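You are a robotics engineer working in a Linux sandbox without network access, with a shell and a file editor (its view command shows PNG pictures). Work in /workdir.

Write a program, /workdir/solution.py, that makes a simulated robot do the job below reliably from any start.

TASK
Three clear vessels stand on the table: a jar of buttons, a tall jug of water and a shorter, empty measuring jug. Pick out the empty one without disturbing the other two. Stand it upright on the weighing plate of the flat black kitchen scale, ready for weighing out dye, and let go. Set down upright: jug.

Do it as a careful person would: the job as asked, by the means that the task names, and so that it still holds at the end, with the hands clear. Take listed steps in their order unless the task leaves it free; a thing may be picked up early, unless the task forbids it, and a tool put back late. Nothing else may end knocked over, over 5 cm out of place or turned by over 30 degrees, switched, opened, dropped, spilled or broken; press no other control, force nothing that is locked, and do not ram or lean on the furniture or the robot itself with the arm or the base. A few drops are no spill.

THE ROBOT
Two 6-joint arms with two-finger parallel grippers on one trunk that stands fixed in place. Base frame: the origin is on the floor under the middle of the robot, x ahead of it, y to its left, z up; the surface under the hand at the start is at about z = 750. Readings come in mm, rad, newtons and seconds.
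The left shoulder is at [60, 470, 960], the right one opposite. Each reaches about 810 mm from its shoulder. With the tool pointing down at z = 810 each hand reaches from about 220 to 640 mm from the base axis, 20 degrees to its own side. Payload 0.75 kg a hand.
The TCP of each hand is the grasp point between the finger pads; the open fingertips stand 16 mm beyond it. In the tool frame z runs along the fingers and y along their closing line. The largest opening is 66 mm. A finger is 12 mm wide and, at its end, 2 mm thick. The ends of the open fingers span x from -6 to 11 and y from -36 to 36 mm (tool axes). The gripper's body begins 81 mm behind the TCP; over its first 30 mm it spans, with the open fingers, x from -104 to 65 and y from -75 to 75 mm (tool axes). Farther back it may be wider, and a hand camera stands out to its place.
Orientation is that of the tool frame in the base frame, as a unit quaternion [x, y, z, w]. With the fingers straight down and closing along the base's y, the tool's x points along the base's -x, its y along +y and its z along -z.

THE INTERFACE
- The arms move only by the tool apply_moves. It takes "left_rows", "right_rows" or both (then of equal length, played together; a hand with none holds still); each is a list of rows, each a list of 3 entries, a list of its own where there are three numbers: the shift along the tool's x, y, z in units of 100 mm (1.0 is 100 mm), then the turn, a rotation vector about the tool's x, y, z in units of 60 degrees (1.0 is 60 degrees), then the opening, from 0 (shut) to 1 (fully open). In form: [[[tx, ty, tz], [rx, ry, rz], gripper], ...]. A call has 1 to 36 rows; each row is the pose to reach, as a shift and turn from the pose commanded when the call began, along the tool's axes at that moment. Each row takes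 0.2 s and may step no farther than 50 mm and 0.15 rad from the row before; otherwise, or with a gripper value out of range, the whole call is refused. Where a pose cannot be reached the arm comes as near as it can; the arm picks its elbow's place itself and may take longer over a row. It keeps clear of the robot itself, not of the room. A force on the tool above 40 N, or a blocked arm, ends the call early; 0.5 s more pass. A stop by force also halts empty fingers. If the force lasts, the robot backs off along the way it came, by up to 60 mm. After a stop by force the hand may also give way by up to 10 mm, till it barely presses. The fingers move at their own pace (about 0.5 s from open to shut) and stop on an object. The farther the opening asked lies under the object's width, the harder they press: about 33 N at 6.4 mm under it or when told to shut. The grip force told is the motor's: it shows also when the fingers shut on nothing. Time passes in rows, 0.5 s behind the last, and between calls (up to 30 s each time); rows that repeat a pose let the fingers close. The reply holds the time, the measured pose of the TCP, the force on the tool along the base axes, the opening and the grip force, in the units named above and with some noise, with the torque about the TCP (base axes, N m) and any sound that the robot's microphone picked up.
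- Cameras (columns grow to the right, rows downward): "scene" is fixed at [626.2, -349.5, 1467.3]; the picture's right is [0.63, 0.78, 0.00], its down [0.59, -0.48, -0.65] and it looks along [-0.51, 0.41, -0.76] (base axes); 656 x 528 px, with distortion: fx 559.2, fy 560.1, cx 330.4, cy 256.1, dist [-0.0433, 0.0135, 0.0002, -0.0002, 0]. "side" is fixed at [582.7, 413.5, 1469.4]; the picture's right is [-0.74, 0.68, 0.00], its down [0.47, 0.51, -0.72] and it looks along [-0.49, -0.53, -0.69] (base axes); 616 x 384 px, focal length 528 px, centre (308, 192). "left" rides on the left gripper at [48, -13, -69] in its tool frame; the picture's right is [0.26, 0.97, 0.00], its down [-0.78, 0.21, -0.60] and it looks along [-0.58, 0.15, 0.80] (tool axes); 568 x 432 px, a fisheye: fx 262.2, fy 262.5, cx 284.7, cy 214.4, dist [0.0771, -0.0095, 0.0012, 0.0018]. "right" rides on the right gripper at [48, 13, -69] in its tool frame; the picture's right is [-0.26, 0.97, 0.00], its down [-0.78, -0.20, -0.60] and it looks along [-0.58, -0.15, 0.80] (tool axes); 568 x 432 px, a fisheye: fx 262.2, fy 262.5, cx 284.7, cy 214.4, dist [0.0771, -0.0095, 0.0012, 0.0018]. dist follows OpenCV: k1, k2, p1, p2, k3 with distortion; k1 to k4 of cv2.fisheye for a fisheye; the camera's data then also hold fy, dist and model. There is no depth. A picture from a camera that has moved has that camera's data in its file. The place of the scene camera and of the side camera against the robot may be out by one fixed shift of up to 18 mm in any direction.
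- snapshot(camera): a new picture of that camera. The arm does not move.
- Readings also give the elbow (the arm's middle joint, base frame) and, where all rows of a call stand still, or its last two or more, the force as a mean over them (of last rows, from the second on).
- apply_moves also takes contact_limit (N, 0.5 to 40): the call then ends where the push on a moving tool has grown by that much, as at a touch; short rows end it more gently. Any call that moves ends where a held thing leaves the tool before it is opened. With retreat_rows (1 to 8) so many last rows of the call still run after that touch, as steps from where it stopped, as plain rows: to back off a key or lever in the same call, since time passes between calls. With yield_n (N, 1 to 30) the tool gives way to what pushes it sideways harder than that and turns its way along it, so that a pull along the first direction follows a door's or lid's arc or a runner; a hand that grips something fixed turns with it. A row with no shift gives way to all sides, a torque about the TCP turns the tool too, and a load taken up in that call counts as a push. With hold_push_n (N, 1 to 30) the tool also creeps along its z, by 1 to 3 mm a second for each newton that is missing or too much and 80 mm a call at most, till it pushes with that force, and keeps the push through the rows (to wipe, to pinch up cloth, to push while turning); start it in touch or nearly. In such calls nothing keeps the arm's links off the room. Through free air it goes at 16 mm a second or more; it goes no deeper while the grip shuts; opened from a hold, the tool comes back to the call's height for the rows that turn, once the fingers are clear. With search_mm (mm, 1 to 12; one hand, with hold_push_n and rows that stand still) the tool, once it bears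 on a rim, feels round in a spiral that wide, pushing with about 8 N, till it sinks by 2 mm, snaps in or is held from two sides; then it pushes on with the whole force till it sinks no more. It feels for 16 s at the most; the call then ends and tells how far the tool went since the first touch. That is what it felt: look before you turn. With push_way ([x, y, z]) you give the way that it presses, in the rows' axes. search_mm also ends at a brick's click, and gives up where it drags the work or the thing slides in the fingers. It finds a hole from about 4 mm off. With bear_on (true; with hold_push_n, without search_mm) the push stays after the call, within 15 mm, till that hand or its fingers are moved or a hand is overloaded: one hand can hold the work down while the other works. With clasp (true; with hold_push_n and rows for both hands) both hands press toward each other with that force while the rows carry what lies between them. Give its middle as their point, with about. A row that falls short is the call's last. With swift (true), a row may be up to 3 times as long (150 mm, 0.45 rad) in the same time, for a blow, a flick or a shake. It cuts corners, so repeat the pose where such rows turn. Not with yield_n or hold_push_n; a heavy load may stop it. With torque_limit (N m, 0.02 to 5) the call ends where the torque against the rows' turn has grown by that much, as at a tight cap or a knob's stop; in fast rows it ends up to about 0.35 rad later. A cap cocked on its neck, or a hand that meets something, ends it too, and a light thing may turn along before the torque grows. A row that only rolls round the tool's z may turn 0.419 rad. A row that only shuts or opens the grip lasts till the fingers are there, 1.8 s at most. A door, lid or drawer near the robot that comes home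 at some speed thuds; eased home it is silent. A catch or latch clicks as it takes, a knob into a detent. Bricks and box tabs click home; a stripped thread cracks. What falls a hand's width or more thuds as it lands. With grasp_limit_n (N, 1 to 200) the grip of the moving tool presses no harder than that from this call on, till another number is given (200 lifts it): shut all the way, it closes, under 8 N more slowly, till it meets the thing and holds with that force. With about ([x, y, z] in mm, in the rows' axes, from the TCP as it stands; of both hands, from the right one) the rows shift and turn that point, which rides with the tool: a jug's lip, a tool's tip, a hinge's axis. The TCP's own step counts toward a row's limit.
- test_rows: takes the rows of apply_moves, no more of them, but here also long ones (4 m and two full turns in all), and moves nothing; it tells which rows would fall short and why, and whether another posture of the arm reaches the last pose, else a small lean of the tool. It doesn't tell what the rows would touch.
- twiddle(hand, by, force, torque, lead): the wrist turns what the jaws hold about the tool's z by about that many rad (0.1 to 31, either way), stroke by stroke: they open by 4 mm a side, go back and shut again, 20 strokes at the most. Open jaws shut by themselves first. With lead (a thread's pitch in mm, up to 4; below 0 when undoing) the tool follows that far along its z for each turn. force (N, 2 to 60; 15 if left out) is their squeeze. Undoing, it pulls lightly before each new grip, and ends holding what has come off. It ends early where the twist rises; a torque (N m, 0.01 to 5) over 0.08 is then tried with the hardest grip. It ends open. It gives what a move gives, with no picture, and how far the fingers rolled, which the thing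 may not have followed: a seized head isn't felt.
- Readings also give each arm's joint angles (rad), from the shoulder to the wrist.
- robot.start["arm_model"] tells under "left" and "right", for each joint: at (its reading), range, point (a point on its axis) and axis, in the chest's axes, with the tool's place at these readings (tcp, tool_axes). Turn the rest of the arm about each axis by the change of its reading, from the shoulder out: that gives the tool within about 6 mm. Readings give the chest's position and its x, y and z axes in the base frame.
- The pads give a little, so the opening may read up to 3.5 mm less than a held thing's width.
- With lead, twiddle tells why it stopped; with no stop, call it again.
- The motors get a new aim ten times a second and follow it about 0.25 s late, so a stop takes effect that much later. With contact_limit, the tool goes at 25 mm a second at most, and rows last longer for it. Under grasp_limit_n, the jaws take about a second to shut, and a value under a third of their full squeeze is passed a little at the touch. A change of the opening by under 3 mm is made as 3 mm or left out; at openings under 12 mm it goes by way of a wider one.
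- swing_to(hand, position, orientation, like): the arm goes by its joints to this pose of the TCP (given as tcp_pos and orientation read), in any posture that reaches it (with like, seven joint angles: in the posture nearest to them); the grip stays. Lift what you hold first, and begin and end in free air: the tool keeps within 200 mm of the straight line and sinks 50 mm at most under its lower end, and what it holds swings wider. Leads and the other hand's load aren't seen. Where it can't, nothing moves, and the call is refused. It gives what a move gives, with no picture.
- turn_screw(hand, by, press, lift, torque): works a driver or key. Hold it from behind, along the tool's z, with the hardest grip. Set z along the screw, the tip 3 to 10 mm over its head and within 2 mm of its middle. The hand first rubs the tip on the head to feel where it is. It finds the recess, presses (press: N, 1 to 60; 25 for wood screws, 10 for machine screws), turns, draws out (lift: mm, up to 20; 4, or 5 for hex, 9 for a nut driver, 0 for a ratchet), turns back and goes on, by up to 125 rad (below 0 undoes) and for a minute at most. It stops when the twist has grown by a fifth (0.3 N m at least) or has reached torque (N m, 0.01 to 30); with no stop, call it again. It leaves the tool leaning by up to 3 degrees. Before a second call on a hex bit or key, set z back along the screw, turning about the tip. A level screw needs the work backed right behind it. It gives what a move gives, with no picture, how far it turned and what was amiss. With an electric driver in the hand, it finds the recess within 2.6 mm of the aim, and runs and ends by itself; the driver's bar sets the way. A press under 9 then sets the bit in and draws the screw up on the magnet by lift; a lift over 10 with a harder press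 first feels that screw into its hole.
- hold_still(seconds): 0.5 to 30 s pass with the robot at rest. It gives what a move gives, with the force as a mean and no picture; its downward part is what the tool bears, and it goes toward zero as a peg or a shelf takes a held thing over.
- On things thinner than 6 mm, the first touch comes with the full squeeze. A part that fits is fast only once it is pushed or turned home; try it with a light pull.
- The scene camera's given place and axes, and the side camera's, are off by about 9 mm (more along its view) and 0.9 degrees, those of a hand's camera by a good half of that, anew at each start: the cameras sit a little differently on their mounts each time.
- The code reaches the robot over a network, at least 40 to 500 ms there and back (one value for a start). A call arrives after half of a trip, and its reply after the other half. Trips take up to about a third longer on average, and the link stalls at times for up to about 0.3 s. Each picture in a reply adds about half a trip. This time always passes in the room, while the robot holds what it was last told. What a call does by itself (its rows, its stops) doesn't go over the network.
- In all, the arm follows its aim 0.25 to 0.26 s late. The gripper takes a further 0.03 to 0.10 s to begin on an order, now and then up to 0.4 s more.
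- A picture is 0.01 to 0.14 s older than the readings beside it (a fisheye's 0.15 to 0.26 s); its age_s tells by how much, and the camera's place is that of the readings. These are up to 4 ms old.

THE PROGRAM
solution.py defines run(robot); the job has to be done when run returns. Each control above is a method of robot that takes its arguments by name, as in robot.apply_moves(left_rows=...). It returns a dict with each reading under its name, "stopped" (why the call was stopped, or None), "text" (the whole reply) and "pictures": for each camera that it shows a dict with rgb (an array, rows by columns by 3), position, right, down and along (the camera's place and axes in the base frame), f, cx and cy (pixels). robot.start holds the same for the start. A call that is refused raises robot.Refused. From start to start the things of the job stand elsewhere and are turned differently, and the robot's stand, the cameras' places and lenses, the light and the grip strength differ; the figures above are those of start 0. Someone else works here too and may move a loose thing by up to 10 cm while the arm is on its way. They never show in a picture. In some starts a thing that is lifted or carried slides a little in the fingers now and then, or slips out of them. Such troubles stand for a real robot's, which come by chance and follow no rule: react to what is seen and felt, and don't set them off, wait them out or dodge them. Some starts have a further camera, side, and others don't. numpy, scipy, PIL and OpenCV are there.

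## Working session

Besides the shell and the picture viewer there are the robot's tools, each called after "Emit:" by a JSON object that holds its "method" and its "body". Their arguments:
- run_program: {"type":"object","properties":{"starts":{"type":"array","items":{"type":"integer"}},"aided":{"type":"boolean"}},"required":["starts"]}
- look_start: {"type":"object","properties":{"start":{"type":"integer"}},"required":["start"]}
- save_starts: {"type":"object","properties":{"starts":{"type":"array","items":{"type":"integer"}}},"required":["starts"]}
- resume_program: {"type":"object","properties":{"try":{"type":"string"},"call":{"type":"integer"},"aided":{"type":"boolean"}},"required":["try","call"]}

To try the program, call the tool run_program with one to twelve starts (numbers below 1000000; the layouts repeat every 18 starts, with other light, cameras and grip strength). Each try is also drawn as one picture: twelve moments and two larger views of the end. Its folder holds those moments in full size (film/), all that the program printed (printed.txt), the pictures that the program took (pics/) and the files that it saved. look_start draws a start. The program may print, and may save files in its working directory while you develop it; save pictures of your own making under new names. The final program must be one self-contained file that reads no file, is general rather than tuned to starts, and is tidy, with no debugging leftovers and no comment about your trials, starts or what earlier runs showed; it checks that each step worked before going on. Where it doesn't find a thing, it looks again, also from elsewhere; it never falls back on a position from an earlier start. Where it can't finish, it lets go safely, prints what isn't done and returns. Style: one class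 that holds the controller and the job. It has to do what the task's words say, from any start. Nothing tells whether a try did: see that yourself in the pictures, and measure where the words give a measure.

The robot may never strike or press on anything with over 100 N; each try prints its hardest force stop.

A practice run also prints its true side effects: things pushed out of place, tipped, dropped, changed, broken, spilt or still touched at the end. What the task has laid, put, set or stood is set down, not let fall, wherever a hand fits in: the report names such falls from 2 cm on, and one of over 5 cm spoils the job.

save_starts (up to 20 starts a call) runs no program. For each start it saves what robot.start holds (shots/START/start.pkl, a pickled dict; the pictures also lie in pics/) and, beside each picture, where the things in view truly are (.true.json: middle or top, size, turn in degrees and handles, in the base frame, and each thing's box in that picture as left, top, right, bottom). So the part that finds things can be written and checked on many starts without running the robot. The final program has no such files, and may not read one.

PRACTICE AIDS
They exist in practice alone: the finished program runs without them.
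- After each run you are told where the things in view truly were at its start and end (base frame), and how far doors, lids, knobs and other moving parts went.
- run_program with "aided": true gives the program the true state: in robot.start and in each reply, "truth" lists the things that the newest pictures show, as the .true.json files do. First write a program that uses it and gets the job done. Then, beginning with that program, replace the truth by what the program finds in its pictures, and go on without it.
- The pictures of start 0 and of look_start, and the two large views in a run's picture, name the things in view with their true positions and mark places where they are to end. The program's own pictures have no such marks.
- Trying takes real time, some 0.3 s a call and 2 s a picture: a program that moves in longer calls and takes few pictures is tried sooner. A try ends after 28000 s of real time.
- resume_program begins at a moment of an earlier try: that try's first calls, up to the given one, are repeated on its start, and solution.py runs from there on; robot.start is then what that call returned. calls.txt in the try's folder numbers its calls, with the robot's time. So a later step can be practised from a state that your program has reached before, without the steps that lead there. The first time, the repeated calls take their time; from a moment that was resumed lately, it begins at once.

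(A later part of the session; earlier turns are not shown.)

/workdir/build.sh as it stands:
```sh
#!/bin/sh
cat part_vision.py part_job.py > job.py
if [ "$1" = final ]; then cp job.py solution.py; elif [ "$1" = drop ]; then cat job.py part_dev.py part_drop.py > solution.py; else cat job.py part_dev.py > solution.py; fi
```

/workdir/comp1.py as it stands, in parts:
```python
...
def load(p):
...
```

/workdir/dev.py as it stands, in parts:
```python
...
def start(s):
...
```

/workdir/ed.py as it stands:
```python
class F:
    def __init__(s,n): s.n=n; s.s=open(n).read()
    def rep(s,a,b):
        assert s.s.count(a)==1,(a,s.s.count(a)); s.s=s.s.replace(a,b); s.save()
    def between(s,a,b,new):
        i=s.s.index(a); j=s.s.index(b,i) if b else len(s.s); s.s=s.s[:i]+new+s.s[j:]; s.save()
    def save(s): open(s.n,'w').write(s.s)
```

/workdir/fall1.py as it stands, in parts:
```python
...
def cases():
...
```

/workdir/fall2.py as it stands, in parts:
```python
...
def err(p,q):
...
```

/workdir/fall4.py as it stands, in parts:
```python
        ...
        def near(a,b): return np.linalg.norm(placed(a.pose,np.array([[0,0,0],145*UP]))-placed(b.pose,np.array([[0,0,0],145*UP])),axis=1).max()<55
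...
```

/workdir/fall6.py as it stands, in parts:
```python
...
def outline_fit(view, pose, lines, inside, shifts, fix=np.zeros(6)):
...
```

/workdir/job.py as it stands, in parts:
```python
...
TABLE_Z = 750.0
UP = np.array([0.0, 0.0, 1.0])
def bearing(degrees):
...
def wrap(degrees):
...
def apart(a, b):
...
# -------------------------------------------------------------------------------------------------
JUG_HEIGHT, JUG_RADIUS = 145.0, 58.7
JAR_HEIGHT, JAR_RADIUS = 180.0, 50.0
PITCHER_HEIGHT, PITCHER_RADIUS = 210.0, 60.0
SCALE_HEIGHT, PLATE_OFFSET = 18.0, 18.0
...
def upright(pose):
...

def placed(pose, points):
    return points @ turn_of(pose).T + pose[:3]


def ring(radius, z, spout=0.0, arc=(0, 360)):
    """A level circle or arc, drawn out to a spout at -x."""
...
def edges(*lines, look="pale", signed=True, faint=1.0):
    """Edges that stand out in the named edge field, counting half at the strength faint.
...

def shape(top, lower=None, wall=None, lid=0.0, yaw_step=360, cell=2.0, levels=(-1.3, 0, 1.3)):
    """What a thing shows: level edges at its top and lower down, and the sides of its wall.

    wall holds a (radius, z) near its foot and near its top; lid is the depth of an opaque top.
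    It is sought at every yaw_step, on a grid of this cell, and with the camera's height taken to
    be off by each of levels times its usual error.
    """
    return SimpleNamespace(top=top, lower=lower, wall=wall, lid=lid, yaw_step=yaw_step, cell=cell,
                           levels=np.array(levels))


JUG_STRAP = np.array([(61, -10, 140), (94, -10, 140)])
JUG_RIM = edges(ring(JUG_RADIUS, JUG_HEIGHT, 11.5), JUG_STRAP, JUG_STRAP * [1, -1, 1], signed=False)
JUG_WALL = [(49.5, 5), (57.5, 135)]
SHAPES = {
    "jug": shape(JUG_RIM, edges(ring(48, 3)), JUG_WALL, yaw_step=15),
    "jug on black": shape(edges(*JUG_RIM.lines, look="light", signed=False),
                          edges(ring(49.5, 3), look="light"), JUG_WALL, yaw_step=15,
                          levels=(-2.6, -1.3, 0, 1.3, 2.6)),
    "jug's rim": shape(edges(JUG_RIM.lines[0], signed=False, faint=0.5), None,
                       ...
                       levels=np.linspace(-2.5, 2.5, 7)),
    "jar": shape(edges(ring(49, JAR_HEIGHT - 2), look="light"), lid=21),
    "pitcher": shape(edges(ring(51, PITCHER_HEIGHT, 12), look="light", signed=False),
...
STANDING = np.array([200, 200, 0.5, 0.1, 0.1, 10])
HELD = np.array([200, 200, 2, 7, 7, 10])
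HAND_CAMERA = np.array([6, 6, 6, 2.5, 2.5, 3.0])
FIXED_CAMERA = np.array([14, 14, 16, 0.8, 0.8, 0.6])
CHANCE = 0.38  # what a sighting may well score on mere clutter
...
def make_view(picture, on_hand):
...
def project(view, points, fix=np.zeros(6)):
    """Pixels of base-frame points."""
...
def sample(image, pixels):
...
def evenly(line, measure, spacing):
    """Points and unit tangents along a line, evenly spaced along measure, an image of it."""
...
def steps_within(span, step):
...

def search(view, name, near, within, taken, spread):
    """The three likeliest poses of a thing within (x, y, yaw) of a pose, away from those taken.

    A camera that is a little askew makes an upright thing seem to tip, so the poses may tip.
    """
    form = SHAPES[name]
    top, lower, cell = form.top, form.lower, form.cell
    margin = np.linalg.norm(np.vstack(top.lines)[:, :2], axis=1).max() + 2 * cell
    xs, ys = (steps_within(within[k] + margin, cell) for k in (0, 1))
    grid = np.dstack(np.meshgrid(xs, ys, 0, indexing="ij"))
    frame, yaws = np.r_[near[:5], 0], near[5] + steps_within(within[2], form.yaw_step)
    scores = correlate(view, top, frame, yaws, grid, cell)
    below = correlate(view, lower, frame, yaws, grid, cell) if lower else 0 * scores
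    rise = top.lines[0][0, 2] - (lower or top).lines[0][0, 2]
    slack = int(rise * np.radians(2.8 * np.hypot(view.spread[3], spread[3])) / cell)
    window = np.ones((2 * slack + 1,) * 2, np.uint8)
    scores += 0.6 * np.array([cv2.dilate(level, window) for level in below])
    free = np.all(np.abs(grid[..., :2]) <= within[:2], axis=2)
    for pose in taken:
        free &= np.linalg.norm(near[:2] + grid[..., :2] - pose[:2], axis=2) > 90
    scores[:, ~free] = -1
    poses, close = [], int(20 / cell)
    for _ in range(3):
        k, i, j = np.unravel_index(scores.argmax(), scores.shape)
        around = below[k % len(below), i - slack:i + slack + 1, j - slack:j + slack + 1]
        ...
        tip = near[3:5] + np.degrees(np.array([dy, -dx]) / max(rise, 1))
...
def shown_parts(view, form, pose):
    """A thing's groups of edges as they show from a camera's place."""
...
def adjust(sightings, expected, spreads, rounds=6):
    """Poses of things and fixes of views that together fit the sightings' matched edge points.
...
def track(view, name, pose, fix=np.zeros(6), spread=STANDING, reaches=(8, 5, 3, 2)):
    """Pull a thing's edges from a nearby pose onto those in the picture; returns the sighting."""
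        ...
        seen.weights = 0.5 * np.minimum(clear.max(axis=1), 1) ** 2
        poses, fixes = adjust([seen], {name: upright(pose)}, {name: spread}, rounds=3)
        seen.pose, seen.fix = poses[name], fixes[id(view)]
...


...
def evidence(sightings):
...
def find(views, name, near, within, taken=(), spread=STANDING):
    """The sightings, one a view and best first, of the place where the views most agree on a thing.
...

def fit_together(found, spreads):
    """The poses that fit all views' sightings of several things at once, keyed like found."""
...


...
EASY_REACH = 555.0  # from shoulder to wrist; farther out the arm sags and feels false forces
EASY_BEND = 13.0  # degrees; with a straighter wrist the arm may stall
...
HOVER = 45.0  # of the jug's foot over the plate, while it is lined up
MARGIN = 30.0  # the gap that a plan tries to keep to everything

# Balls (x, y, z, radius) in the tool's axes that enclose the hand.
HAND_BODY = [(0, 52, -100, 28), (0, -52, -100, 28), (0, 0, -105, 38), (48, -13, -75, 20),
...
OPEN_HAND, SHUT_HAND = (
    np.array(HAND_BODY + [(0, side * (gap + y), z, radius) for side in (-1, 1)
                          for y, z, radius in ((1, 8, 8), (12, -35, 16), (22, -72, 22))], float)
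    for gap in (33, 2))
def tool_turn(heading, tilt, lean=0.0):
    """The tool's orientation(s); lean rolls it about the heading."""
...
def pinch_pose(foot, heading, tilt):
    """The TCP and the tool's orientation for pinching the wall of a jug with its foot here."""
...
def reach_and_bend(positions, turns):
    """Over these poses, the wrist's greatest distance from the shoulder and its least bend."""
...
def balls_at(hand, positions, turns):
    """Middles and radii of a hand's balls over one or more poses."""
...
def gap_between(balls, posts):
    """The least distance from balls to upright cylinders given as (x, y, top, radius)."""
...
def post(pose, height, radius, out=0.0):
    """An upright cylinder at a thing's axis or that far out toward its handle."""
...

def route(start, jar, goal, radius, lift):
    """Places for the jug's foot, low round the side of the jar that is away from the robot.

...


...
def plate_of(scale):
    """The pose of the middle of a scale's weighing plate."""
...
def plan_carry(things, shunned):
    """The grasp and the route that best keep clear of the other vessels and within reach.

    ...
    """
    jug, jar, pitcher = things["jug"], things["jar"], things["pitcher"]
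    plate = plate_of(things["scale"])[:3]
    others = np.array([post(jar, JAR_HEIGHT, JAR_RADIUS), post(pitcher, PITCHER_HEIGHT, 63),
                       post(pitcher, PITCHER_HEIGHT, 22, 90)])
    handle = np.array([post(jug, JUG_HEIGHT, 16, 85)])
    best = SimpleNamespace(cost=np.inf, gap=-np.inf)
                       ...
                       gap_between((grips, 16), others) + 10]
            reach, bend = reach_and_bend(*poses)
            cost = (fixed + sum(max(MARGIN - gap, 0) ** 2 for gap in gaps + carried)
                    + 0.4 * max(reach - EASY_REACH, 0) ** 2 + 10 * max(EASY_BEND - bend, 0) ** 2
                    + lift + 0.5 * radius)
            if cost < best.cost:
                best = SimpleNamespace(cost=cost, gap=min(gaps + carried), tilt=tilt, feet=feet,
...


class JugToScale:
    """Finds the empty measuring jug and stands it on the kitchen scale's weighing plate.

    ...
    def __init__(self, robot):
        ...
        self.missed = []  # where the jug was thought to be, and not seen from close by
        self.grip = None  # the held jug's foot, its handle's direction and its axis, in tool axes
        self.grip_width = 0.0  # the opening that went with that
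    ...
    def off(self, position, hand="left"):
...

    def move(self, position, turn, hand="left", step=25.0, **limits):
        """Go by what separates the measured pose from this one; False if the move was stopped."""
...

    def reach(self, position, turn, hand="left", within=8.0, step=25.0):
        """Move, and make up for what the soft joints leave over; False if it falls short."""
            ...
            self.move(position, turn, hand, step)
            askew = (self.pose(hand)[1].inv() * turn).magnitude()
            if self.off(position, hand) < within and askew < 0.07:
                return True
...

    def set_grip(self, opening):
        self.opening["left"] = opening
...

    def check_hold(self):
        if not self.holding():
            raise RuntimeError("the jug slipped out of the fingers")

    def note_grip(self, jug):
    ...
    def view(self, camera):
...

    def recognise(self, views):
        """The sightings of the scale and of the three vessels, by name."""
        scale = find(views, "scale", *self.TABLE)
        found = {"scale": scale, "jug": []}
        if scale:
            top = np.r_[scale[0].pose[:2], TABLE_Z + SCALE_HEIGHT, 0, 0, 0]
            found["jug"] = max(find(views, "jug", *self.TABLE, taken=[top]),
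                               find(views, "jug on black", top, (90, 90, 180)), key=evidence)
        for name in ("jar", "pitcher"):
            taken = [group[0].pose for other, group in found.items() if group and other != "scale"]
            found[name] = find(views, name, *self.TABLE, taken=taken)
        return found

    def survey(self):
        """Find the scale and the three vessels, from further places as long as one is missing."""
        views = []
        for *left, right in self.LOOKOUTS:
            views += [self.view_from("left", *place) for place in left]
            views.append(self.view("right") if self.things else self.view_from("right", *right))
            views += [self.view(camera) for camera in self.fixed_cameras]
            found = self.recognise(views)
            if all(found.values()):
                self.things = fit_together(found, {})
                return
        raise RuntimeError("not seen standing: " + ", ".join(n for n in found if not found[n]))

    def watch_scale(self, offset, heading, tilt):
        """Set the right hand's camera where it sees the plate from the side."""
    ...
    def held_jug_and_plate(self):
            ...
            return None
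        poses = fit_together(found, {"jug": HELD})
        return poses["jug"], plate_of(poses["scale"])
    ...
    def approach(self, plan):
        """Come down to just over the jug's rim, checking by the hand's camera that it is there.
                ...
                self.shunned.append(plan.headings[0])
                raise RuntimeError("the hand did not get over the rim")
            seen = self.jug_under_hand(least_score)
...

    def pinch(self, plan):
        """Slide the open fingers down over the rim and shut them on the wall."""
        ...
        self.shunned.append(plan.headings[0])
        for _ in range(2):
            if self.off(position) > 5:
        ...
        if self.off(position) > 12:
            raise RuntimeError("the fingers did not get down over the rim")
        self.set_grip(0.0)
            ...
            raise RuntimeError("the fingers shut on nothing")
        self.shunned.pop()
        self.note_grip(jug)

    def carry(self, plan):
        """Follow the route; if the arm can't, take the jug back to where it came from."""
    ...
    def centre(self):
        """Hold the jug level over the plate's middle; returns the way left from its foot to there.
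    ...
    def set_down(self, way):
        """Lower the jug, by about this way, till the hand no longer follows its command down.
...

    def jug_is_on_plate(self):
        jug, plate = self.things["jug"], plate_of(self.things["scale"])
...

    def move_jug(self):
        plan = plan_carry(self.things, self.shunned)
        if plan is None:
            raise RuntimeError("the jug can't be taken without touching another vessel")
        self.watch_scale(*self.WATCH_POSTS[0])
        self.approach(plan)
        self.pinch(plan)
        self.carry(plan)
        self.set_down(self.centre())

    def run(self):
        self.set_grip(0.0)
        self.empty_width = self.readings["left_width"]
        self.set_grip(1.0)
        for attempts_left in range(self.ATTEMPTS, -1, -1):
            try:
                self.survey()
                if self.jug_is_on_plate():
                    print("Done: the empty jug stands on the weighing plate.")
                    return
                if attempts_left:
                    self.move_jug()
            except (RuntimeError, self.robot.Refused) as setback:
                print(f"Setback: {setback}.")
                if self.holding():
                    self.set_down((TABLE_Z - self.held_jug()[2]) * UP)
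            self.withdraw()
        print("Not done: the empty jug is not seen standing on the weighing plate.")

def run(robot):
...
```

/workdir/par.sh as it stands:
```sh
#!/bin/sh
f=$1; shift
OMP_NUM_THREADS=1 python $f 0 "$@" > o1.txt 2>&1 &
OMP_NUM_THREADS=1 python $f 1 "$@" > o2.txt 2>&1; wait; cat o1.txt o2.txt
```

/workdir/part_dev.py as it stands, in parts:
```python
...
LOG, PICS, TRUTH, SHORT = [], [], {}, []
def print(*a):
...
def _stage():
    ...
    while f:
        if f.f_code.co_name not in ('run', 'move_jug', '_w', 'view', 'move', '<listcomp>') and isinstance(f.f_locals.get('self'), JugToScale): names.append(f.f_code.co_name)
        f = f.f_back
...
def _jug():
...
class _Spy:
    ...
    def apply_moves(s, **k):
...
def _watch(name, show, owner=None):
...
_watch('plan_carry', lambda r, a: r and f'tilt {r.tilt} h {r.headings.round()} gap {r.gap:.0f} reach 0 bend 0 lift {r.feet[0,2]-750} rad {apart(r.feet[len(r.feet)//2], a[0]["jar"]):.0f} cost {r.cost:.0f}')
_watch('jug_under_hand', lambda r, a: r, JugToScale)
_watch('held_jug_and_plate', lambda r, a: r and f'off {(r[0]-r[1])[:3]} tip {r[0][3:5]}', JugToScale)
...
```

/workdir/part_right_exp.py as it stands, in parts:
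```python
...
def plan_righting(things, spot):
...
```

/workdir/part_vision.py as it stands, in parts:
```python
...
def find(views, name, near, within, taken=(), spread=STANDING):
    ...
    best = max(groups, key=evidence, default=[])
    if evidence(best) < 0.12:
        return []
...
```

```bash
cd /workdir && cp part_job_v24.py part_job.py && cp part_vision_v24.py part_vision.py && python - <<'EOF'
from ed import F
f=F('part_vision.py')
f.rep('''def placed(pose, points):''','''def fallen(pose):
    """The pose of a jug that rests on the table tipped like this: leaning, or on its side."""
    tip = np.hypot(*pose[3:5]) + 1e-9
    rest = ON_ITS_SIDE if tip > 60 else tip
    return np.r_[pose[:2], TABLE_Z + JUG_FOOT * np.sin(np.radians(rest)), pose[3:5] * rest / tip, 0]


def placed(pose, points):''')
f.rep('''JUG_HEIGHT, JUG_RADIUS = 145.0, 58.7
''','''JUG_HEIGHT, JUG_RADIUS, JUG_FOOT, JUG_HANDLE = 145.0, 58.7, 49.5, 101.0
ON_ITS_SIDE = 86.0  # degrees that a lying jug is tipped
''')
f.between('def shape(','JUG_STRAP =','''def shape(top, lower=None, wall=None, lid=0.0, at_rest=upright, yaw_step=360, cell=2.0,
          levels=(-1.3, 0, 1.3)):
    """What a thing shows: level edges at its top and lower down, and the sides of its wall.

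    wall holds a (radius, z) near its foot and near its top; lid is the depth of an opaque top;
    at_rest gives the likeliest pose near any other.  It is sought at every yaw_step, on a grid of
    this cell, and with the camera's height taken to be off by each of levels times its usual error.
    """
    return SimpleNamespace(top=top, lower=lower, wall=wall, lid=lid, at_rest=at_rest,
                           yaw_step=yaw_step, cell=cell, levels=np.array(levels))


''')
f.rep('JUG_WALL = [(49.5, 5), (57.5, 135)]','JUG_WALL = [(JUG_FOOT, 5), (57.5, 135)]')
f.rep('edges(ring(49.5, 3), look="light")','edges(ring(JUG_FOOT, 3), look="light")')
f.rep('''    "jar": shape(''','''    "fallen jug": shape(edges(ring(JUG_RADIUS, JUG_HEIGHT), signed=False),
                        edges(ring(48, 3), signed=False), JUG_WALL, at_rest=fallen),
    "jar": shape(''')
f.rep('''HAND_CAMERA =''','''FALLEN = np.array([200, 200, 1, 3, 3, 10])
HAND_CAMERA =''')
f.rep('''def search(view, name,''','''def clear_of(taken, places):
    """Which of these places are far enough from all taken poses for a vessel to be there."""
    free = np.ones(places.shape[:-1], bool)
    for pose in taken:
        free &= np.linalg.norm(places[..., :2] - pose[:2], axis=-1) > 90
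    return free


def search(view, name,''')
f.between('''    free = np.all(np.abs(grid[..., :2]) <= within[:2], axis=2)''','''    poses, close = [], int(20 / cell)''','''    inside = np.all(np.abs(grid[..., :2]) <= within[:2], axis=2)
    scores[:, ~(inside & clear_of(taken, near[:3] + grid))] = -1
''')
f.rep('''        poses, fixes = adjust([seen], {name: upright(pose)}, {name: spread}, rounds=3)''','''        poses, fixes = adjust([seen], {name: SHAPES[name].at_rest(pose)}, {name: spread}, rounds=3)''')
f.between('def fit_together(',None,'''def outline_fit(view, pose, shifts):
    """How well a tipped jug's outline, paler inside than out, fits a picture at each shift."""
    slopes, shifts = cv2.GaussianBlur(view.edges["pale"], (0, 0), 1.5), shifts.reshape(-1, 1, 3)
    middle = project(view, placed(pose, JUG_HEIGHT / 2 * UP) + shifts)
    lines = [evenly(line, line, 14)[0] for part in shown_parts(view, SHAPES["fallen jug"], pose)
             for line in part.lines]
    fits = []
    for line in lines:
        pixels = project(view, placed(pose, line) + shifts)
        along, slope = np.gradient(pixels, axis=1), sample(slopes, pixels)
        size = np.linalg.norm(slope, axis=2) + 1e-6
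        askew = (along * slope).sum(axis=2) / size / (np.linalg.norm(along, axis=2) + 1e-9)
        inward = np.where(((middle - pixels) * slope).sum(axis=2) > 0, 1, 0.3)
        fits.append(((1 - askew ** 2) ** 8 * inward * size / (size + 1)).mean(axis=1) + 0.03)
    return np.exp(np.average(np.log(fits), axis=0, weights=[len(line) for line in lines]))


def find_fallen(views, near, taken):
    """The sightings, best first, of a jug that leans or lies near a place; none if it stands."""
    grid = np.dstack(np.meshgrid(*(near[k] + steps_within(170, 5) for k in (0, 1)), 0))
    free, slack = clear_of(taken, grid), cv2.getStructuringElement(cv2.MORPH_ELLIPSE, (11, 11))
    best = SimpleNamespace(total=-1)
    for tip, count in ((0, 1), (12, 10), (24, 18), (36, 27), (ON_ITS_SIDE, 45)):
        for axis in bearing(np.arange(count) * 360 / count):
            pose = fallen(np.r_[0, 0, 0, tip * axis])
            pose[:2] = -placed(pose, JUG_HEIGHT / 2 * UP)[:2]
            fits = [outline_fit(view, pose, grid).reshape(free.shape) * free for view in views]
            total = sum(np.maximum(cv2.dilate(fit, slack) - 0.25, 0) for fit in fits)
            if total.max() > best.total:
                best = SimpleNamespace(total=total.max(), tip=tip, pose=pose, fits=fits,
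                                       middle=grid.reshape(-1, 3)[total.argmax()])
    close = np.linalg.norm(grid - best.middle, axis=2) < 28
    found = [track(view, "fallen jug", best.pose + np.r_[grid[close][fit[close].argmax()], 0, 0, 0],
                   spread=FALLEN) for view, fit in zip(views, best.fits) if fit[close].max() > 0.3]
    found = sorted((seen for seen in found if seen.score > CHANCE), key=score_of, reverse=True)
    return found if best.tip and evidence(found) > 0.25 else []


def fit_together(found, spreads):
    """The poses that fit all views' sightings of several things at once, keyed like found.

    spreads holds, by a shape's name, how far it may be from its pose at rest.
    """
    leads = [group[0] for group in found.values()]
    poses, _ = adjust([seen for group in found.values() for seen in group],
                      {seen.name: SHAPES[seen.name].at_rest(seen.pose) for seen in leads},
                      {seen.name: spreads.get(seen.name, STANDING) for seen in leads}, rounds=8)
    return dict(zip(found, poses.values()))
''')

f=F('part_job.py')
f.rep('''MARGIN = 30.0  # the gap that a plan tries to keep to everything
''','''MARGIN = 30.0  # the gap that a plan tries to keep to everything
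HIGH = 1090.0  # with the TCP at this z, a held jug passes over the other vessels
''')
f.rep('''def route(start, jar''','''def other_vessels(things):
    """Posts that enclose the jar, and the water jug with its handle."""
    jar, pitcher = things["jar"], things["pitcher"]
    return np.array([post(jar, JAR_HEIGHT, JAR_RADIUS), post(pitcher, PITCHER_HEIGHT, 63),
                     post(pitcher, PITCHER_HEIGHT, 22, 90)])


def strain_of(gaps, poses):
    """The cost of narrow gaps, and of poses that are at the end of the arm's reach or may stall."""
    reach, bend = reach_and_bend(*poses)
    return (sum(max(MARGIN - gap, 0) ** 2 for gap in gaps)
            + 0.4 * max(reach - EASY_REACH, 0) ** 2 + 10 * max(EASY_BEND - bend, 0) ** 2)


def route(start, jar''')
f.between('''    jug, jar, pitcher = things["jug"], things["jar"], things["pitcher"]
    plate''','''    handle = np.array(''','''    jug, jar, others = things["jug"], things["jar"], other_vessels(things)
    plate = plate_of(things["scale"])[:3]
''')
f.between('''            reach, bend = reach_and_bend(*poses)
            cost = (fixed''','''            if cost < best.cost:''','''            cost = fixed + strain_of(gaps + carried, poses) + lift + 0.5 * radius
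''')
f.rep('''class JugToScale:''','''def plan_righting(things, stood, shunned):
    """Ways to take a fallen jug by its wall and stand it near where it stood, the best first.

    A way's poses are: high up, before the mouth, on the wall, high up, upright there, set down.
    """
    jug, others = things["jug"], other_vessels(things)
    spot = max((stood + [x, y, 0] for x, y in product((0, 20, 40), (0, -20, 20, -40, 40))),
               key=lambda place: min(gap_between((place[None], JUG_HANDLE), others), MARGIN))
    room = np.vstack([others, [0, 0, TABLE_Z, np.inf]])
    tipped = Rotation.from_rotvec([*jug[3:5], 0], degrees=True)
    ways = []
    for heading, tilt, roll, swing in product(range(-180, 180, 15), (-50, -35, -20, 20, 35, 50),
                                              (0, 180), range(-90, 91, 30)):
        rolled = Rotation.from_euler("z", roll, degrees=True)
        (wall, turn), (end, end_turn) = (pinch_pose(foot - 8 * UP, angle, tilt) for foot, angle
                                         in ((np.zeros(3), heading), (spot, heading + swing)))
        wall, turn, end_turn = jug[:3] + tipped.apply(wall), tipped * turn * rolled, end_turn * rolled
        before = wall - 80 * turn.apply(UP)
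        gaps = [gap_between(balls_at(OPEN_HAND, np.linspace(wall, before, 4), turn), room),
                gap_between(balls_at(OPEN_HAND, end, end_turn), room)]
        if min(gaps) > 0:
            places = np.array([before, before, wall, wall, end, end])
            places[[0, 3, 4], 2] = HIGH
            turns = Rotation.concatenate([turn] * 4 + [end_turn] * 2)
            twist = np.degrees((turns * tool_turn(-30, 20).inv()).magnitude().max())
            cost = (strain_of(gaps, (places, turns)) + 0.03 * twist ** 2 + abs(swing)
                    + sum(400 for h in shunned if abs(wrap(h - heading)) < 25))
            ways.append(SimpleNamespace(cost=cost, heading=heading, poses=list(zip(places, turns))))
    return sorted(ways, key=lambda way: way.cost)


class JugToScale:''')
f.rep('''        self.grip = None ''','''        self.stood = None  # where the jug last stood on the table
        self.upset_at = None  # where the jug was last touched, unless it was then set down
        self.grip = None ''')
f.between('    def move(self, position','    def reach(self','''    def row(self, position, turn, hand="left", part=1.0):
        """The row that goes this part of the way from the measured pose to the given one."""
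        here, facing = self.pose(hand)
        shift, swing = facing.inv().apply(position - here), (facing.inv() * turn).as_rotvec()
        return [(part * shift / 100).tolist(), (part * swing * 3 / np.pi).tolist(),
                self.opening[hand]]

    def move(self, position, turn, hand="left", step=25.0, **limits):
        """Go by what separates the measured pose from this one, in steps of at most this length."""
        steps = max(self.off(position, hand) / step, self.askew(turn, hand) / 0.1)
        parts = [*np.linspace(0, 1, int(min(steps, 33)) + 2)[1:], 1.0]
        rows = [self.row(position, turn, hand, part) for part in parts]
        self.readings = self.robot.apply_moves(**{f"{hand}_rows": rows}, **limits)

''')
f.rep('''    def row(self''','''    def askew(self, turn, hand="left"):
        return (self.pose(hand)[1].inv() * turn).magnitude()

    def row(self''')
f.rep('''            askew = (self.pose(hand)[1].inv() * turn).magnitude()
            if self.off(position, hand) < within and askew < 0.07:''','''            if self.off(position, hand) < within and self.askew(turn, hand) < 0.07:''')
f.rep('''    def set_grip(self''','''    def can_follow(self, poses):
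        verdict = self.robot.test_rows(left_rows=[self.row(*pose) for pose in poses])
        return "fall short" not in verdict["text"]

    def set_grip(self''')
f.rep('''    def check_hold(self):
''','''    def check_hold(self):
        self.upset_at = self.pose()[0]
''')
f.between('    def recognise(self','    def survey(self','''    def recognise(self, views):
        """The sightings of the scale and of the three vessels, by name.

        The vessels look alike, so a place that suits two of them goes to the one seen more clearly.
        """
        scale = find(views, "scale", *self.TABLE)
        if not scale:
            return {"scale": scale}
        top = np.r_[scale[0].pose[:2], TABLE_Z + SCALE_HEIGHT, 0, 0, 0]
        found = {name: find(views, name, *self.TABLE, [top]) for name in ("jug", "jar", "pitcher")}
        taken = {}
        for name in sorted(found, key=lambda name: -evidence(found[name])):
            if found[name] and not clear_of(taken.values(), found[name][0].pose):
                found[name] = find(views, name, *self.TABLE, [top, *taken.values()])
            taken.update((name, seen.pose) for seen in found[name][:1])
        jugs = [found["jug"], find(views, "jug on black", top, (90, 90, 180))]
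        if self.upset_at is not None and max(map(evidence, jugs)) < 0.5:
            jugs.append(find_fallen(views, self.upset_at, [taken[n] for n in taken if n != "jug"]))
        return {**found, "scale": scale, "jug": max(jugs, key=evidence)}

''')
f.rep('''fit_together(found, {})''','''fit_together(found, {"fallen jug": FALLEN})''')
f.rep('''fit_together(found, {"jug": HELD})''','''fit_together(found, {"jug on black": HELD})''')
f.rep('''"not seen standing: "''','''"not seen: "''')
f.between('    def pinch(self, plan)','        for _ in range(2):','''    def pinch(self, position, turn, heading):
        """Slide the open fingers over the rim and shut them on the wall."""
        self.shunned.append(heading)
        self.upset_at = position
''')
f.rep('''did not get down over the rim''','''did not get over the rim''')
f.rep('''        self.shunned.pop()
        self.note_grip(jug)''','''        self.shunned.pop()
        self.note_grip(self.things["jug"])''')
f.between('    def move_jug(self)','    def run(self)','''    def move_jug(self):
        self.stood = self.things["jug"][:3]
        plan = plan_carry(self.things, self.shunned)
        if plan is None:
            raise RuntimeError("the jug can't be taken without touching another vessel")
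        self.watch_scale(*self.WATCH_POSTS[0])
        self.approach(plan)
        self.pinch(*pinch_pose(self.things["jug"][:3], plan.headings[0], plan.tilt), plan.headings[0])
        self.carry(plan)
        self.set_down(self.centre())

    def right_jug(self):
        """Pick the fallen jug up, turn it upright over the other vessels, and stand it again."""
        ways = plan_righting(self.things, self.stood, self.shunned)
        way = next((way for way in ways[:150] if self.can_follow(way.poses)), None)
        if way is None:
            raise RuntimeError("the fallen jug can't be reached")
        above, before, wall, lifted, righted, (end, turn) = way.poses
        if not (self.reach(*above, within=20) and self.reach(*before, within=12, step=15)):
            self.shunned.append(way.heading)
            raise RuntimeError("the hand did not get to the fallen jug's mouth")
        self.pinch(*wall, way.heading)
        for pose in (lifted, righted, (end + HOVER * UP, turn)):
            self.reach(*pose, within=14, step=15)
            self.check_hold()
        self.set_down(-HOVER * UP)

''')
f.rep('''                if attempts_left:
                    self.move_jug()
''','''                if attempts_left:
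                    self.right_jug() if self.jug_is_fallen() else self.move_jug()
                    self.check_hold()
                    self.upset_at = None
''')
f.between('    def jug_is_on_plate(self)','    def move_jug(self)','''    def jug_is_fallen(self):
        return np.hypot(*self.things["jug"][3:5]) > 5

    def jug_is_on_plate(self):
        jug, plate = self.things["jug"], plate_of(self.things["scale"])
        return apart(jug, plate) < self.WELL_ON and not self.jug_is_fallen()

''')
EOF
./build.sh; awk 'length>100' job.py; wc -l job.py
cat > rec1.py <<'EOF'
import sys, glob, pickle, time, json, os, numpy as np
from PIL import Image
import job as S
from job import *
import fall1
from fall2 import err
np.set_printoptions(suppress=True, precision=0, linewidth=220)
def desc(g): return f"{g[0].name[:7]} {evidence(g):.2f}/{len(g)}" if g else '-'
part=int(sys.argv[1]); jobs=[]
for d in fall1.cases():
    n=5 if any(c=='side' for c,_ in d['pics']) else 4
    pics=d['pics'][:n]
    if d['name'].startswith('020'):
        s=d['name'][-3:]; P=pickle.load(open(f'runs/020_start{s}/log.pkl','rb')); L=open(f'runs/020_start{s}/log.txt').read().split('\n')
        k=max(i for i,l in enumerate(L) if l.startswith('DROP')); idx=[int(l.split()[1]) for l in L[k:] if l.startswith('   pic')]
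        idx=[i for i in idx if P[i][3].startswith('survey')]
        runs=[]; 
        for i in idx:
            if runs and runs[-1][-1]==i-1: runs[-1].append(i)
            else: runs.append([i])
        pics=[(P[i][0],P[i][1]['pictures'][P[i][0]]) for i in max(runs,key=len)[:3*n]]
    jobs.append((d,pics,n))
for d,pics,n in jobs[part::2]:
    J=JugToScale.__new__(JugToScale); J.upset_at=d['lost']
    for m in range(n,len(pics)+1,n):
        t=time.time(); f=J.recognise([make_view(p,c in('left','right')) for c,p in pics[:m]])
        s=f"{d['name']} {m} "+' | '.join(desc(g) for g in f.values())
        if all(f.values()):
            T=fit_together(f,{"fallen jug":FALLEN}); s+=" e%.0f/%.0f"%err(T['jug'],d['pose'])+f" rim{placed(T['jug'],145*UP)-placed(d['pose'],145*UP)} jar{T['jar'][:2]} pit{T['pitcher'][:2]}"
        print(s,f'{time.time()-t:.0f}s',flush=True)
EOF
./par.sh rec1.py
```

```text
        wall, turn, end_turn = jug[:3] + tipped.apply(wall), tipped * turn * rolled, end_turn * rolled
        self.pinch(*pinch_pose(self.things["jug"][:3], plan.headings[0], plan.tilt), plan.headings[0])
959 job.py
Still running in the background as job /tmp/bash_jobs.1000/0cdf8eb16ac3 (pid 8819).
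```

```bash
cd /workdir && cat o1.txt o2.txt
```

```text
021_start222 5 fallen  0.90/4 | jar 1.62/4 | pitcher 1.20/4 | scale 1.41/4 e14/1 rim[-12.  -5.   5.] jar[328.  36.] pit[328. 415.] 48s
021_start229 5 fallen  0.56/4 | jar 1.86/5 | pitcher 0.56/2 | scale 1.53/4 e5/1 rim[2. 1. 5.] jar[344.  40.] pit[346. 418.] 48s
021_start232 5 fallen  0.31/2 | jar 1.30/3 | pitcher 0.37/3 | scale 2.13/5 e12/1 rim[10. -6.  3.] jar[397.  38.] pit[398. 418.] 60s
020_217 5 - | jar 1.49/3 | pitcher 0.63/3 | scale 1.30/4 55s
020_217 10 fallen  0.40/2 | jar 3.01/6 | pitcher 1.24/6 | scale 2.88/8 e4/1 rim[-2.  1.  2.] jar[338. -11.] pit[338. 372.] 106s
020_217 15 fallen  0.60/3 | jar 4.58/10 | pitcher 1.40/7 | scale 4.24/12 e4/1 rim[-0.  1.  3.] jar[339. -11.] pit[341. 372.] 157s
020_219 5 - | jar 1.23/3 | pitcher 0.76/3 | scale 1.54/4 50s
020_219 10 - | jar 2.38/5 | pitcher 1.60/6 | scale 3.31/8 106s
020_219 15 fallen  0.36/2 | jar 3.35/7 | pitcher 2.07/8 | scale 4.87/12 e3/4 rim[-6. -3.  1.] jar[338. -12.] pit[339. 371.] 165s
020_221 5 fallen  0.56/2 | jar 1.59/4 | pitcher 0.68/3 | scale 2.26/5 e2/1 rim[-1.  2. -0.] jar[389.  90.] pit[387. 473.] 57s
020_221 10 fallen  1.14/5 | jar 2.97/7 | pitcher 1.39/6 | scale 4.05/9 e3/0 rim[-3.  1.  2.] jar[387.  89.] pit[384. 470.] 109s
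020_221 15 fallen  1.77/8 | jar 4.59/12 | pitcher 2.10/9 | scale 5.87/13 e5/1 rim[-4.  1.  4.] jar[386.  90.] pit[384. 469.] 171s
021_start226 5 fallen  0.54/4 | jar 1.59/4 | pitcher 0.70/3 | scale 2.16/5 e5/1 rim[ 2. -2.  3.] jar[393.  85.] pit[393. 470.] 48s
021_start230 5 fallen  0.26/3 | jar 1.58/4 | pitcher 0.50/4 | scale 2.31/5 e8/1 rim[ 6. -2.  5.] jar[395.  88.] pit[396. 468.] 47s
021_start233 5 fallen  0.55/4 | jar 1.61/3 | pitcher 0.47/2 | scale 1.21/3 e4/1 rim[-4.  4.  1.] jar[326.  32.] pit[341. 417.] 53s
020_218 5 - | jar 1.93/4 | pitcher 0.58/2 | scale 2.07/5 53s
020_218 10 - | jar 3.31/7 | pitcher 1.03/3 | scale 3.94/9 101s
020_218 15 jug 0.12/2 | jar 5.16/11 | pitcher 1.23/4 | scale 5.65/13 e283/86 rim[-307.  143.   60.] jar[345.  38.] pit[343. 418.] 146s
020_220 5 fallen  0.34/2 | jar 2.00/5 | pitcher 0.91/3 | scale 1.39/4 e19/1 rim[-13. -13.   3.] jar[327.  28.] pit[331. 413.] 51s
020_220 10 fallen  0.72/4 | jar 3.70/9 | pitcher 1.89/6 | scale 3.03/8 e16/1 rim[-13.  -8.   4.] jar[327.  32.] pit[329. 417.] 103s
020_220 15 fallen  1.09/6 | jar 5.47/13 | pitcher 2.35/8 | scale 4.55/12 e14/1 rim[-11.  -6.   4.] jar[330.  33.] pit[330. 418.] 146s
018_126 5 - | jar 1.98/4 | pitcher 1.12/4 | scale 1.69/4 54s
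```

```bash
cd /workdir && python - <<'EOF'
from ed import F
f=F('part_vision.py')
f.rep("if evidence(best) < 0.12:","if evidence(best) < 0.08 + 0.01 * len(views):")
import pickle, numpy as np
T={}
for s in (222,226,229,230,232,233):
    L=[l.split() for l in open(f'runs/021_start{s}/calls.txt')]; c=L[-12]; d=pickle.load(open(f'runs/021_start{s}/fallen.pkl','rb'))
    print(s,c,L[-11],d['things']['jug'].round()); T[float(c[1])]=(d['lost'].round().tolist(),d['things']['jug'][:3].round().tolist())
T[58.9]=([249,204,949],[290,172,750])
open('part_resume.py','w').write(f'''

# ======== practice harness: go on from a moment at which the jug has fallen ========
_CASES = {T}
def run(robot):
    try:
        J = JugToScale(_Spy(robot)); J.fixed_cameras = ['scene', 'side']
        J.upset_at, J.stood = map(np.array, _CASES[min(_CASES, key=lambda t: abs(t - robot.start['time']))])
        J.things = {{'x': 0}}
        J.run()
    finally:
        LOG.append('TRUE ' + _jug() + ' pan ' + str(TRUTH.get('kitchen scale pan', {{}}).get('top')))
        pickle.dump(PICS, open('log.pkl', 'wb')); open('log.txt', 'w').write('\\n'.join(LOG) + '\\n'); builtins.print(' / '.join(SHORT + LOG[-1:]))
''')
f=F('part_dev.py')
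f.rep("_watch('jug_under_hand'","""_watch('find_fallen', lambda r, a: ' | '.join(f'v{[id(v) for v in a[0]].index(id(s.view))} {s.score:.2f} {s.pose[[0,1,3,4]].round()}' for s in r))
_watch('plan_righting', lambda r, a: f'{len(r)} ways')
_watch('can_follow', lambda r, a: r, JugToScale)
_watch('jug_under_hand'""")
f.rep("('run', 'move_jug',","('run', 'move_jug', 'right_jug',")
EOF
cat part_vision.py part_job.py part_dev.py part_resume.py > solution.py; python -c "import solution"; cat lg.sh
```

```text
222 ['34', '65.5', 's', 'snapshot'] ['35', '68.7', 's', 'apply_moves'] [349. 246. 750.   0.   0. 177.]
226 ['115', '196.7', 's', 'snapshot'] ['116', '201.4', 's', 'apply_moves'] [402. 199. 750.   0.   0.  61.]
229 ['32', '54.1', 's', 'snapshot'] ['33', '56.7', 's', 'apply_moves'] [260. 250. 750.   0.   0. -20.]
230 ['48', '89.2', 's', 'snapshot'] ['49', '92.7', 's', 'apply_moves'] [398. 240. 750.   0.   0. -62.]
232 ['54', '85.6', 's', 'snapshot'] ['55', '90.8', 's', 'apply_moves'] [ 231.  227.  750.    0.    0. -118.]
233 ['127', '180.0', 's', 'snapshot'] ['128', '183.7', 's', 'apply_moves'] [340. 143. 750.   0.   0. -52.]
#!/bin/sh
# compact log view: lg.sh run pattern
grep -v "^   pic" runs/$1/log.txt | grep -E "${2:-.}" | sed -E 's/ q\[[^]]*\]//; s/ +/ /g; s/\[ /[/g; s/\.([] ])/\1/g' | cut -c1-${3:-190}
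```

Emit:
{"method": "resume_program", "body": {"try": "021_start229", "call": 32, "aided": true}}

```text
start 229: the program ran to its end; ended at 215 s after 82 calls; force stops 0; side effects: none; picture: runs/024_start229/film.png
truly, at the start (base frame, mm): dye jug middle [274.0, 245.0, 822.0], turned -20.0 degrees; kitchen scale pan top [338.0, -140.0, 768.0], turned -90.0 degrees; lid middle [340.0, 40.0, 917.0], turned -90.0 degrees; button jar middle [340.0, 40.0, 832.0], turned -90.0 degrees; button middle [328.0, 19.0, 757.0], turned -160.0 degrees; button middle [316.0, 40.0, 757.0], turned 150.0 degrees; kitchen scale middle [320.0, -140.0, 759.0], turned -90.0 degrees; button middle [352.0, 19.0, 757.0], turned -110.0 degrees; button middle [340.0, 40.0, 757.0], turned 0.0 degrees; button middle [328.0, 61.0, 757.0], turned 100.0 degrees; button middle [365.0, 40.0, 757.0], turned -60.0 degrees; button middle [352.0, 61.0, 757.0], turned 50.0 degrees; water jug middle [364.0, 420.0, 855.0], turned 0.0 degrees; kitchen scale tare button middle [234.0, -195.0, 769.0], slid to -0.0 (shut 0.0, open 2.0); row counter count key middle [459.0, 214.0, 771.0], slid to -0.0 (shut 0.0, open 2.0); row counter reset key middle [459.0, 180.0, 771.0], slid to -0.0 (shut 0.0, open 2.0)
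truly, at the end (base frame, mm): dye jug middle [342.0, -159.0, 840.0], turned -77.0 degrees; kitchen scale pan top [338.0, -140.0, 768.0], turned -90.0 degrees; lid middle [340.0, 40.0, 917.0], turned -90.0 degrees; warp beam middle [533.0, -238.0, 764.0], turned to -0.0 degrees (shut 0.0, open -14.0); kitchen scale middle [320.0, -140.0, 759.0], turned -90.0 degrees; kitchen scale tare button middle [234.0, -195.0, 769.0], slid to -0.0 (shut 0.0, open 2.0); grooved heddle bar middle [633.0, -263.0, 781.0], turned 166.0 degrees; button jar middle [340.0, 40.0, 832.0], turned -90.0 degrees; water jug middle [364.0, 420.0, 855.0], turned 0.0 degrees; warp thread middle [676.0, -306.0, 773.0]; warp thread middle [677.0, -300.0, 773.0]; warp thread middle [678.0, -296.0, 773.0]; warp thread middle [679.0, -312.0, 773.0]; warp thread middle [680.0, -290.0, 773.0]; warp thread middle [681.0, -285.0, 773.0]; warp thread middle [682.0, -319.0, 773.0]
truly, parts that move: kitchen scale tare button slides from 0 (shut) to 2 (open) mm: -0 at the start, -0 to -0 on the way, -0 at the end; row counter count key slides from 0 (shut) to 2 (open) mm: -0 at the start, -0 to -0 on the way, -0 at the end; row counter reset key slides from 0 (shut) to 2 (open) mm: -0 at the start, -0 to -0 on the way, -0 at the end; warp beam wing nut turns from 0 (shut) to 180 (open) degrees: 0 at the start, 0 to 0 on the way, 0 at the end; warp beam turns from 0 (shut) to -14 (open) degrees: -0 at the start, -0 to -0 on the way, -0 at the end
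Done: the empty jug stands on the weighing plate. / TRUE JUG [ 338.7 -144.9  768. ] y-77 t0 pan [338.0, -140.0, 768.0]
```

Emit:
{"method": "resume_program", "body": {"try": "018_start126", "call": 23, "aided": true}}

```text
start 126: the program ran to its end; ended at 161 s after 56 calls; force stops 0; side effects: none; picture: runs/025_start126/film.png
truly, at the start (base frame, mm): dye jug middle [281.0, 172.0, 822.0], turned -177.0 degrees; kitchen scale pan top [338.0, -140.0, 768.0], turned -90.0 degrees; lid middle [340.0, 40.0, 917.0], turned -90.0 degrees; kitchen scale middle [320.0, -140.0, 759.0], turned -90.0 degrees; button jar middle [340.0, 40.0, 832.0], turned -90.0 degrees; kitchen scale tare button middle [234.0, -195.0, 769.0], slid to -0.0 (shut 0.0, open 2.0); button middle [328.0, 19.0, 757.0], turned -160.0 degrees; button middle [352.0, 19.0, 757.0], turned -110.0 degrees; button middle [328.0, 61.0, 757.0], turned 100.0 degrees; button middle [352.0, 61.0, 757.0], turned 50.0 degrees; button middle [316.0, 40.0, 757.0], turned 150.0 degrees; button middle [340.0, 40.0, 757.0], turned 0.0 degrees; button middle [364.0, 40.0, 757.0], turned -60.0 degrees; row counter reset key middle [459.0, 180.0, 771.0], slid to -0.0 (shut 0.0, open 2.0); row counter count key middle [459.0, 214.0, 771.0], slid to -0.0 (shut 0.0, open 2.0); row counter middle [470.0, 200.0, 759.0], turned -90.0 degrees
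truly, at the end (base frame, mm): dye jug middle [330.0, -126.0, 840.0], turned 111.0 degrees; kitchen scale pan top [338.0, -140.0, 768.0], turned -90.0 degrees; lid middle [340.0, 40.0, 917.0], turned -90.0 degrees; warp beam middle [533.0, -238.0, 764.0], turned to -0.0 degrees (shut 0.0, open -14.0); kitchen scale middle [320.0, -140.0, 759.0], turned -90.0 degrees; kitchen scale tare button middle [234.0, -195.0, 769.0], slid to -0.0 (shut 0.0, open 2.0); grooved heddle bar middle [633.0, -262.0, 781.0], turned 166.0 degrees; button jar middle [340.0, 40.0, 832.0], turned -90.0 degrees; water jug middle [364.0, 420.0, 855.0], turned 0.0 degrees; warp thread middle [676.0, -306.0, 773.0]; warp thread middle [677.0, -300.0, 773.0]; warp thread middle [678.0, -296.0, 773.0]; warp thread middle [680.0, -290.0, 773.0]; warp thread middle [679.0, -312.0, 773.0]; warp thread middle [681.0, -285.0, 773.0]; warp thread middle [683.0, -280.0, 773.0]
truly, parts that move: kitchen scale tare button slides from 0 (shut) to 2 (open) mm: -0 at the start, -0 to -0 on the way, -0 at the end; row counter reset key slides from 0 (shut) to 2 (open) mm: -0 at the start, -0 to -0 on the way, -0 at the end; row counter count key slides from 0 (shut) to 2 (open) mm: -0 at the start, -0 to -0 on the way, -0 at the end; warp beam turns from 0 (shut) to -14 (open) degrees: -0 at the start, -0 to -0 on the way, -0 at the end; warp beam wing nut turns from 0 (shut) to 180 (open) degrees: 0 at the start, 0 to 0 on the way, 0 at the end
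Done: the empty jug stands on the weighing plate. / TRUE JUG [ 335.2 -139.5  768. ] y111 t0 pan [338.0, -140.0, 768.0]
```

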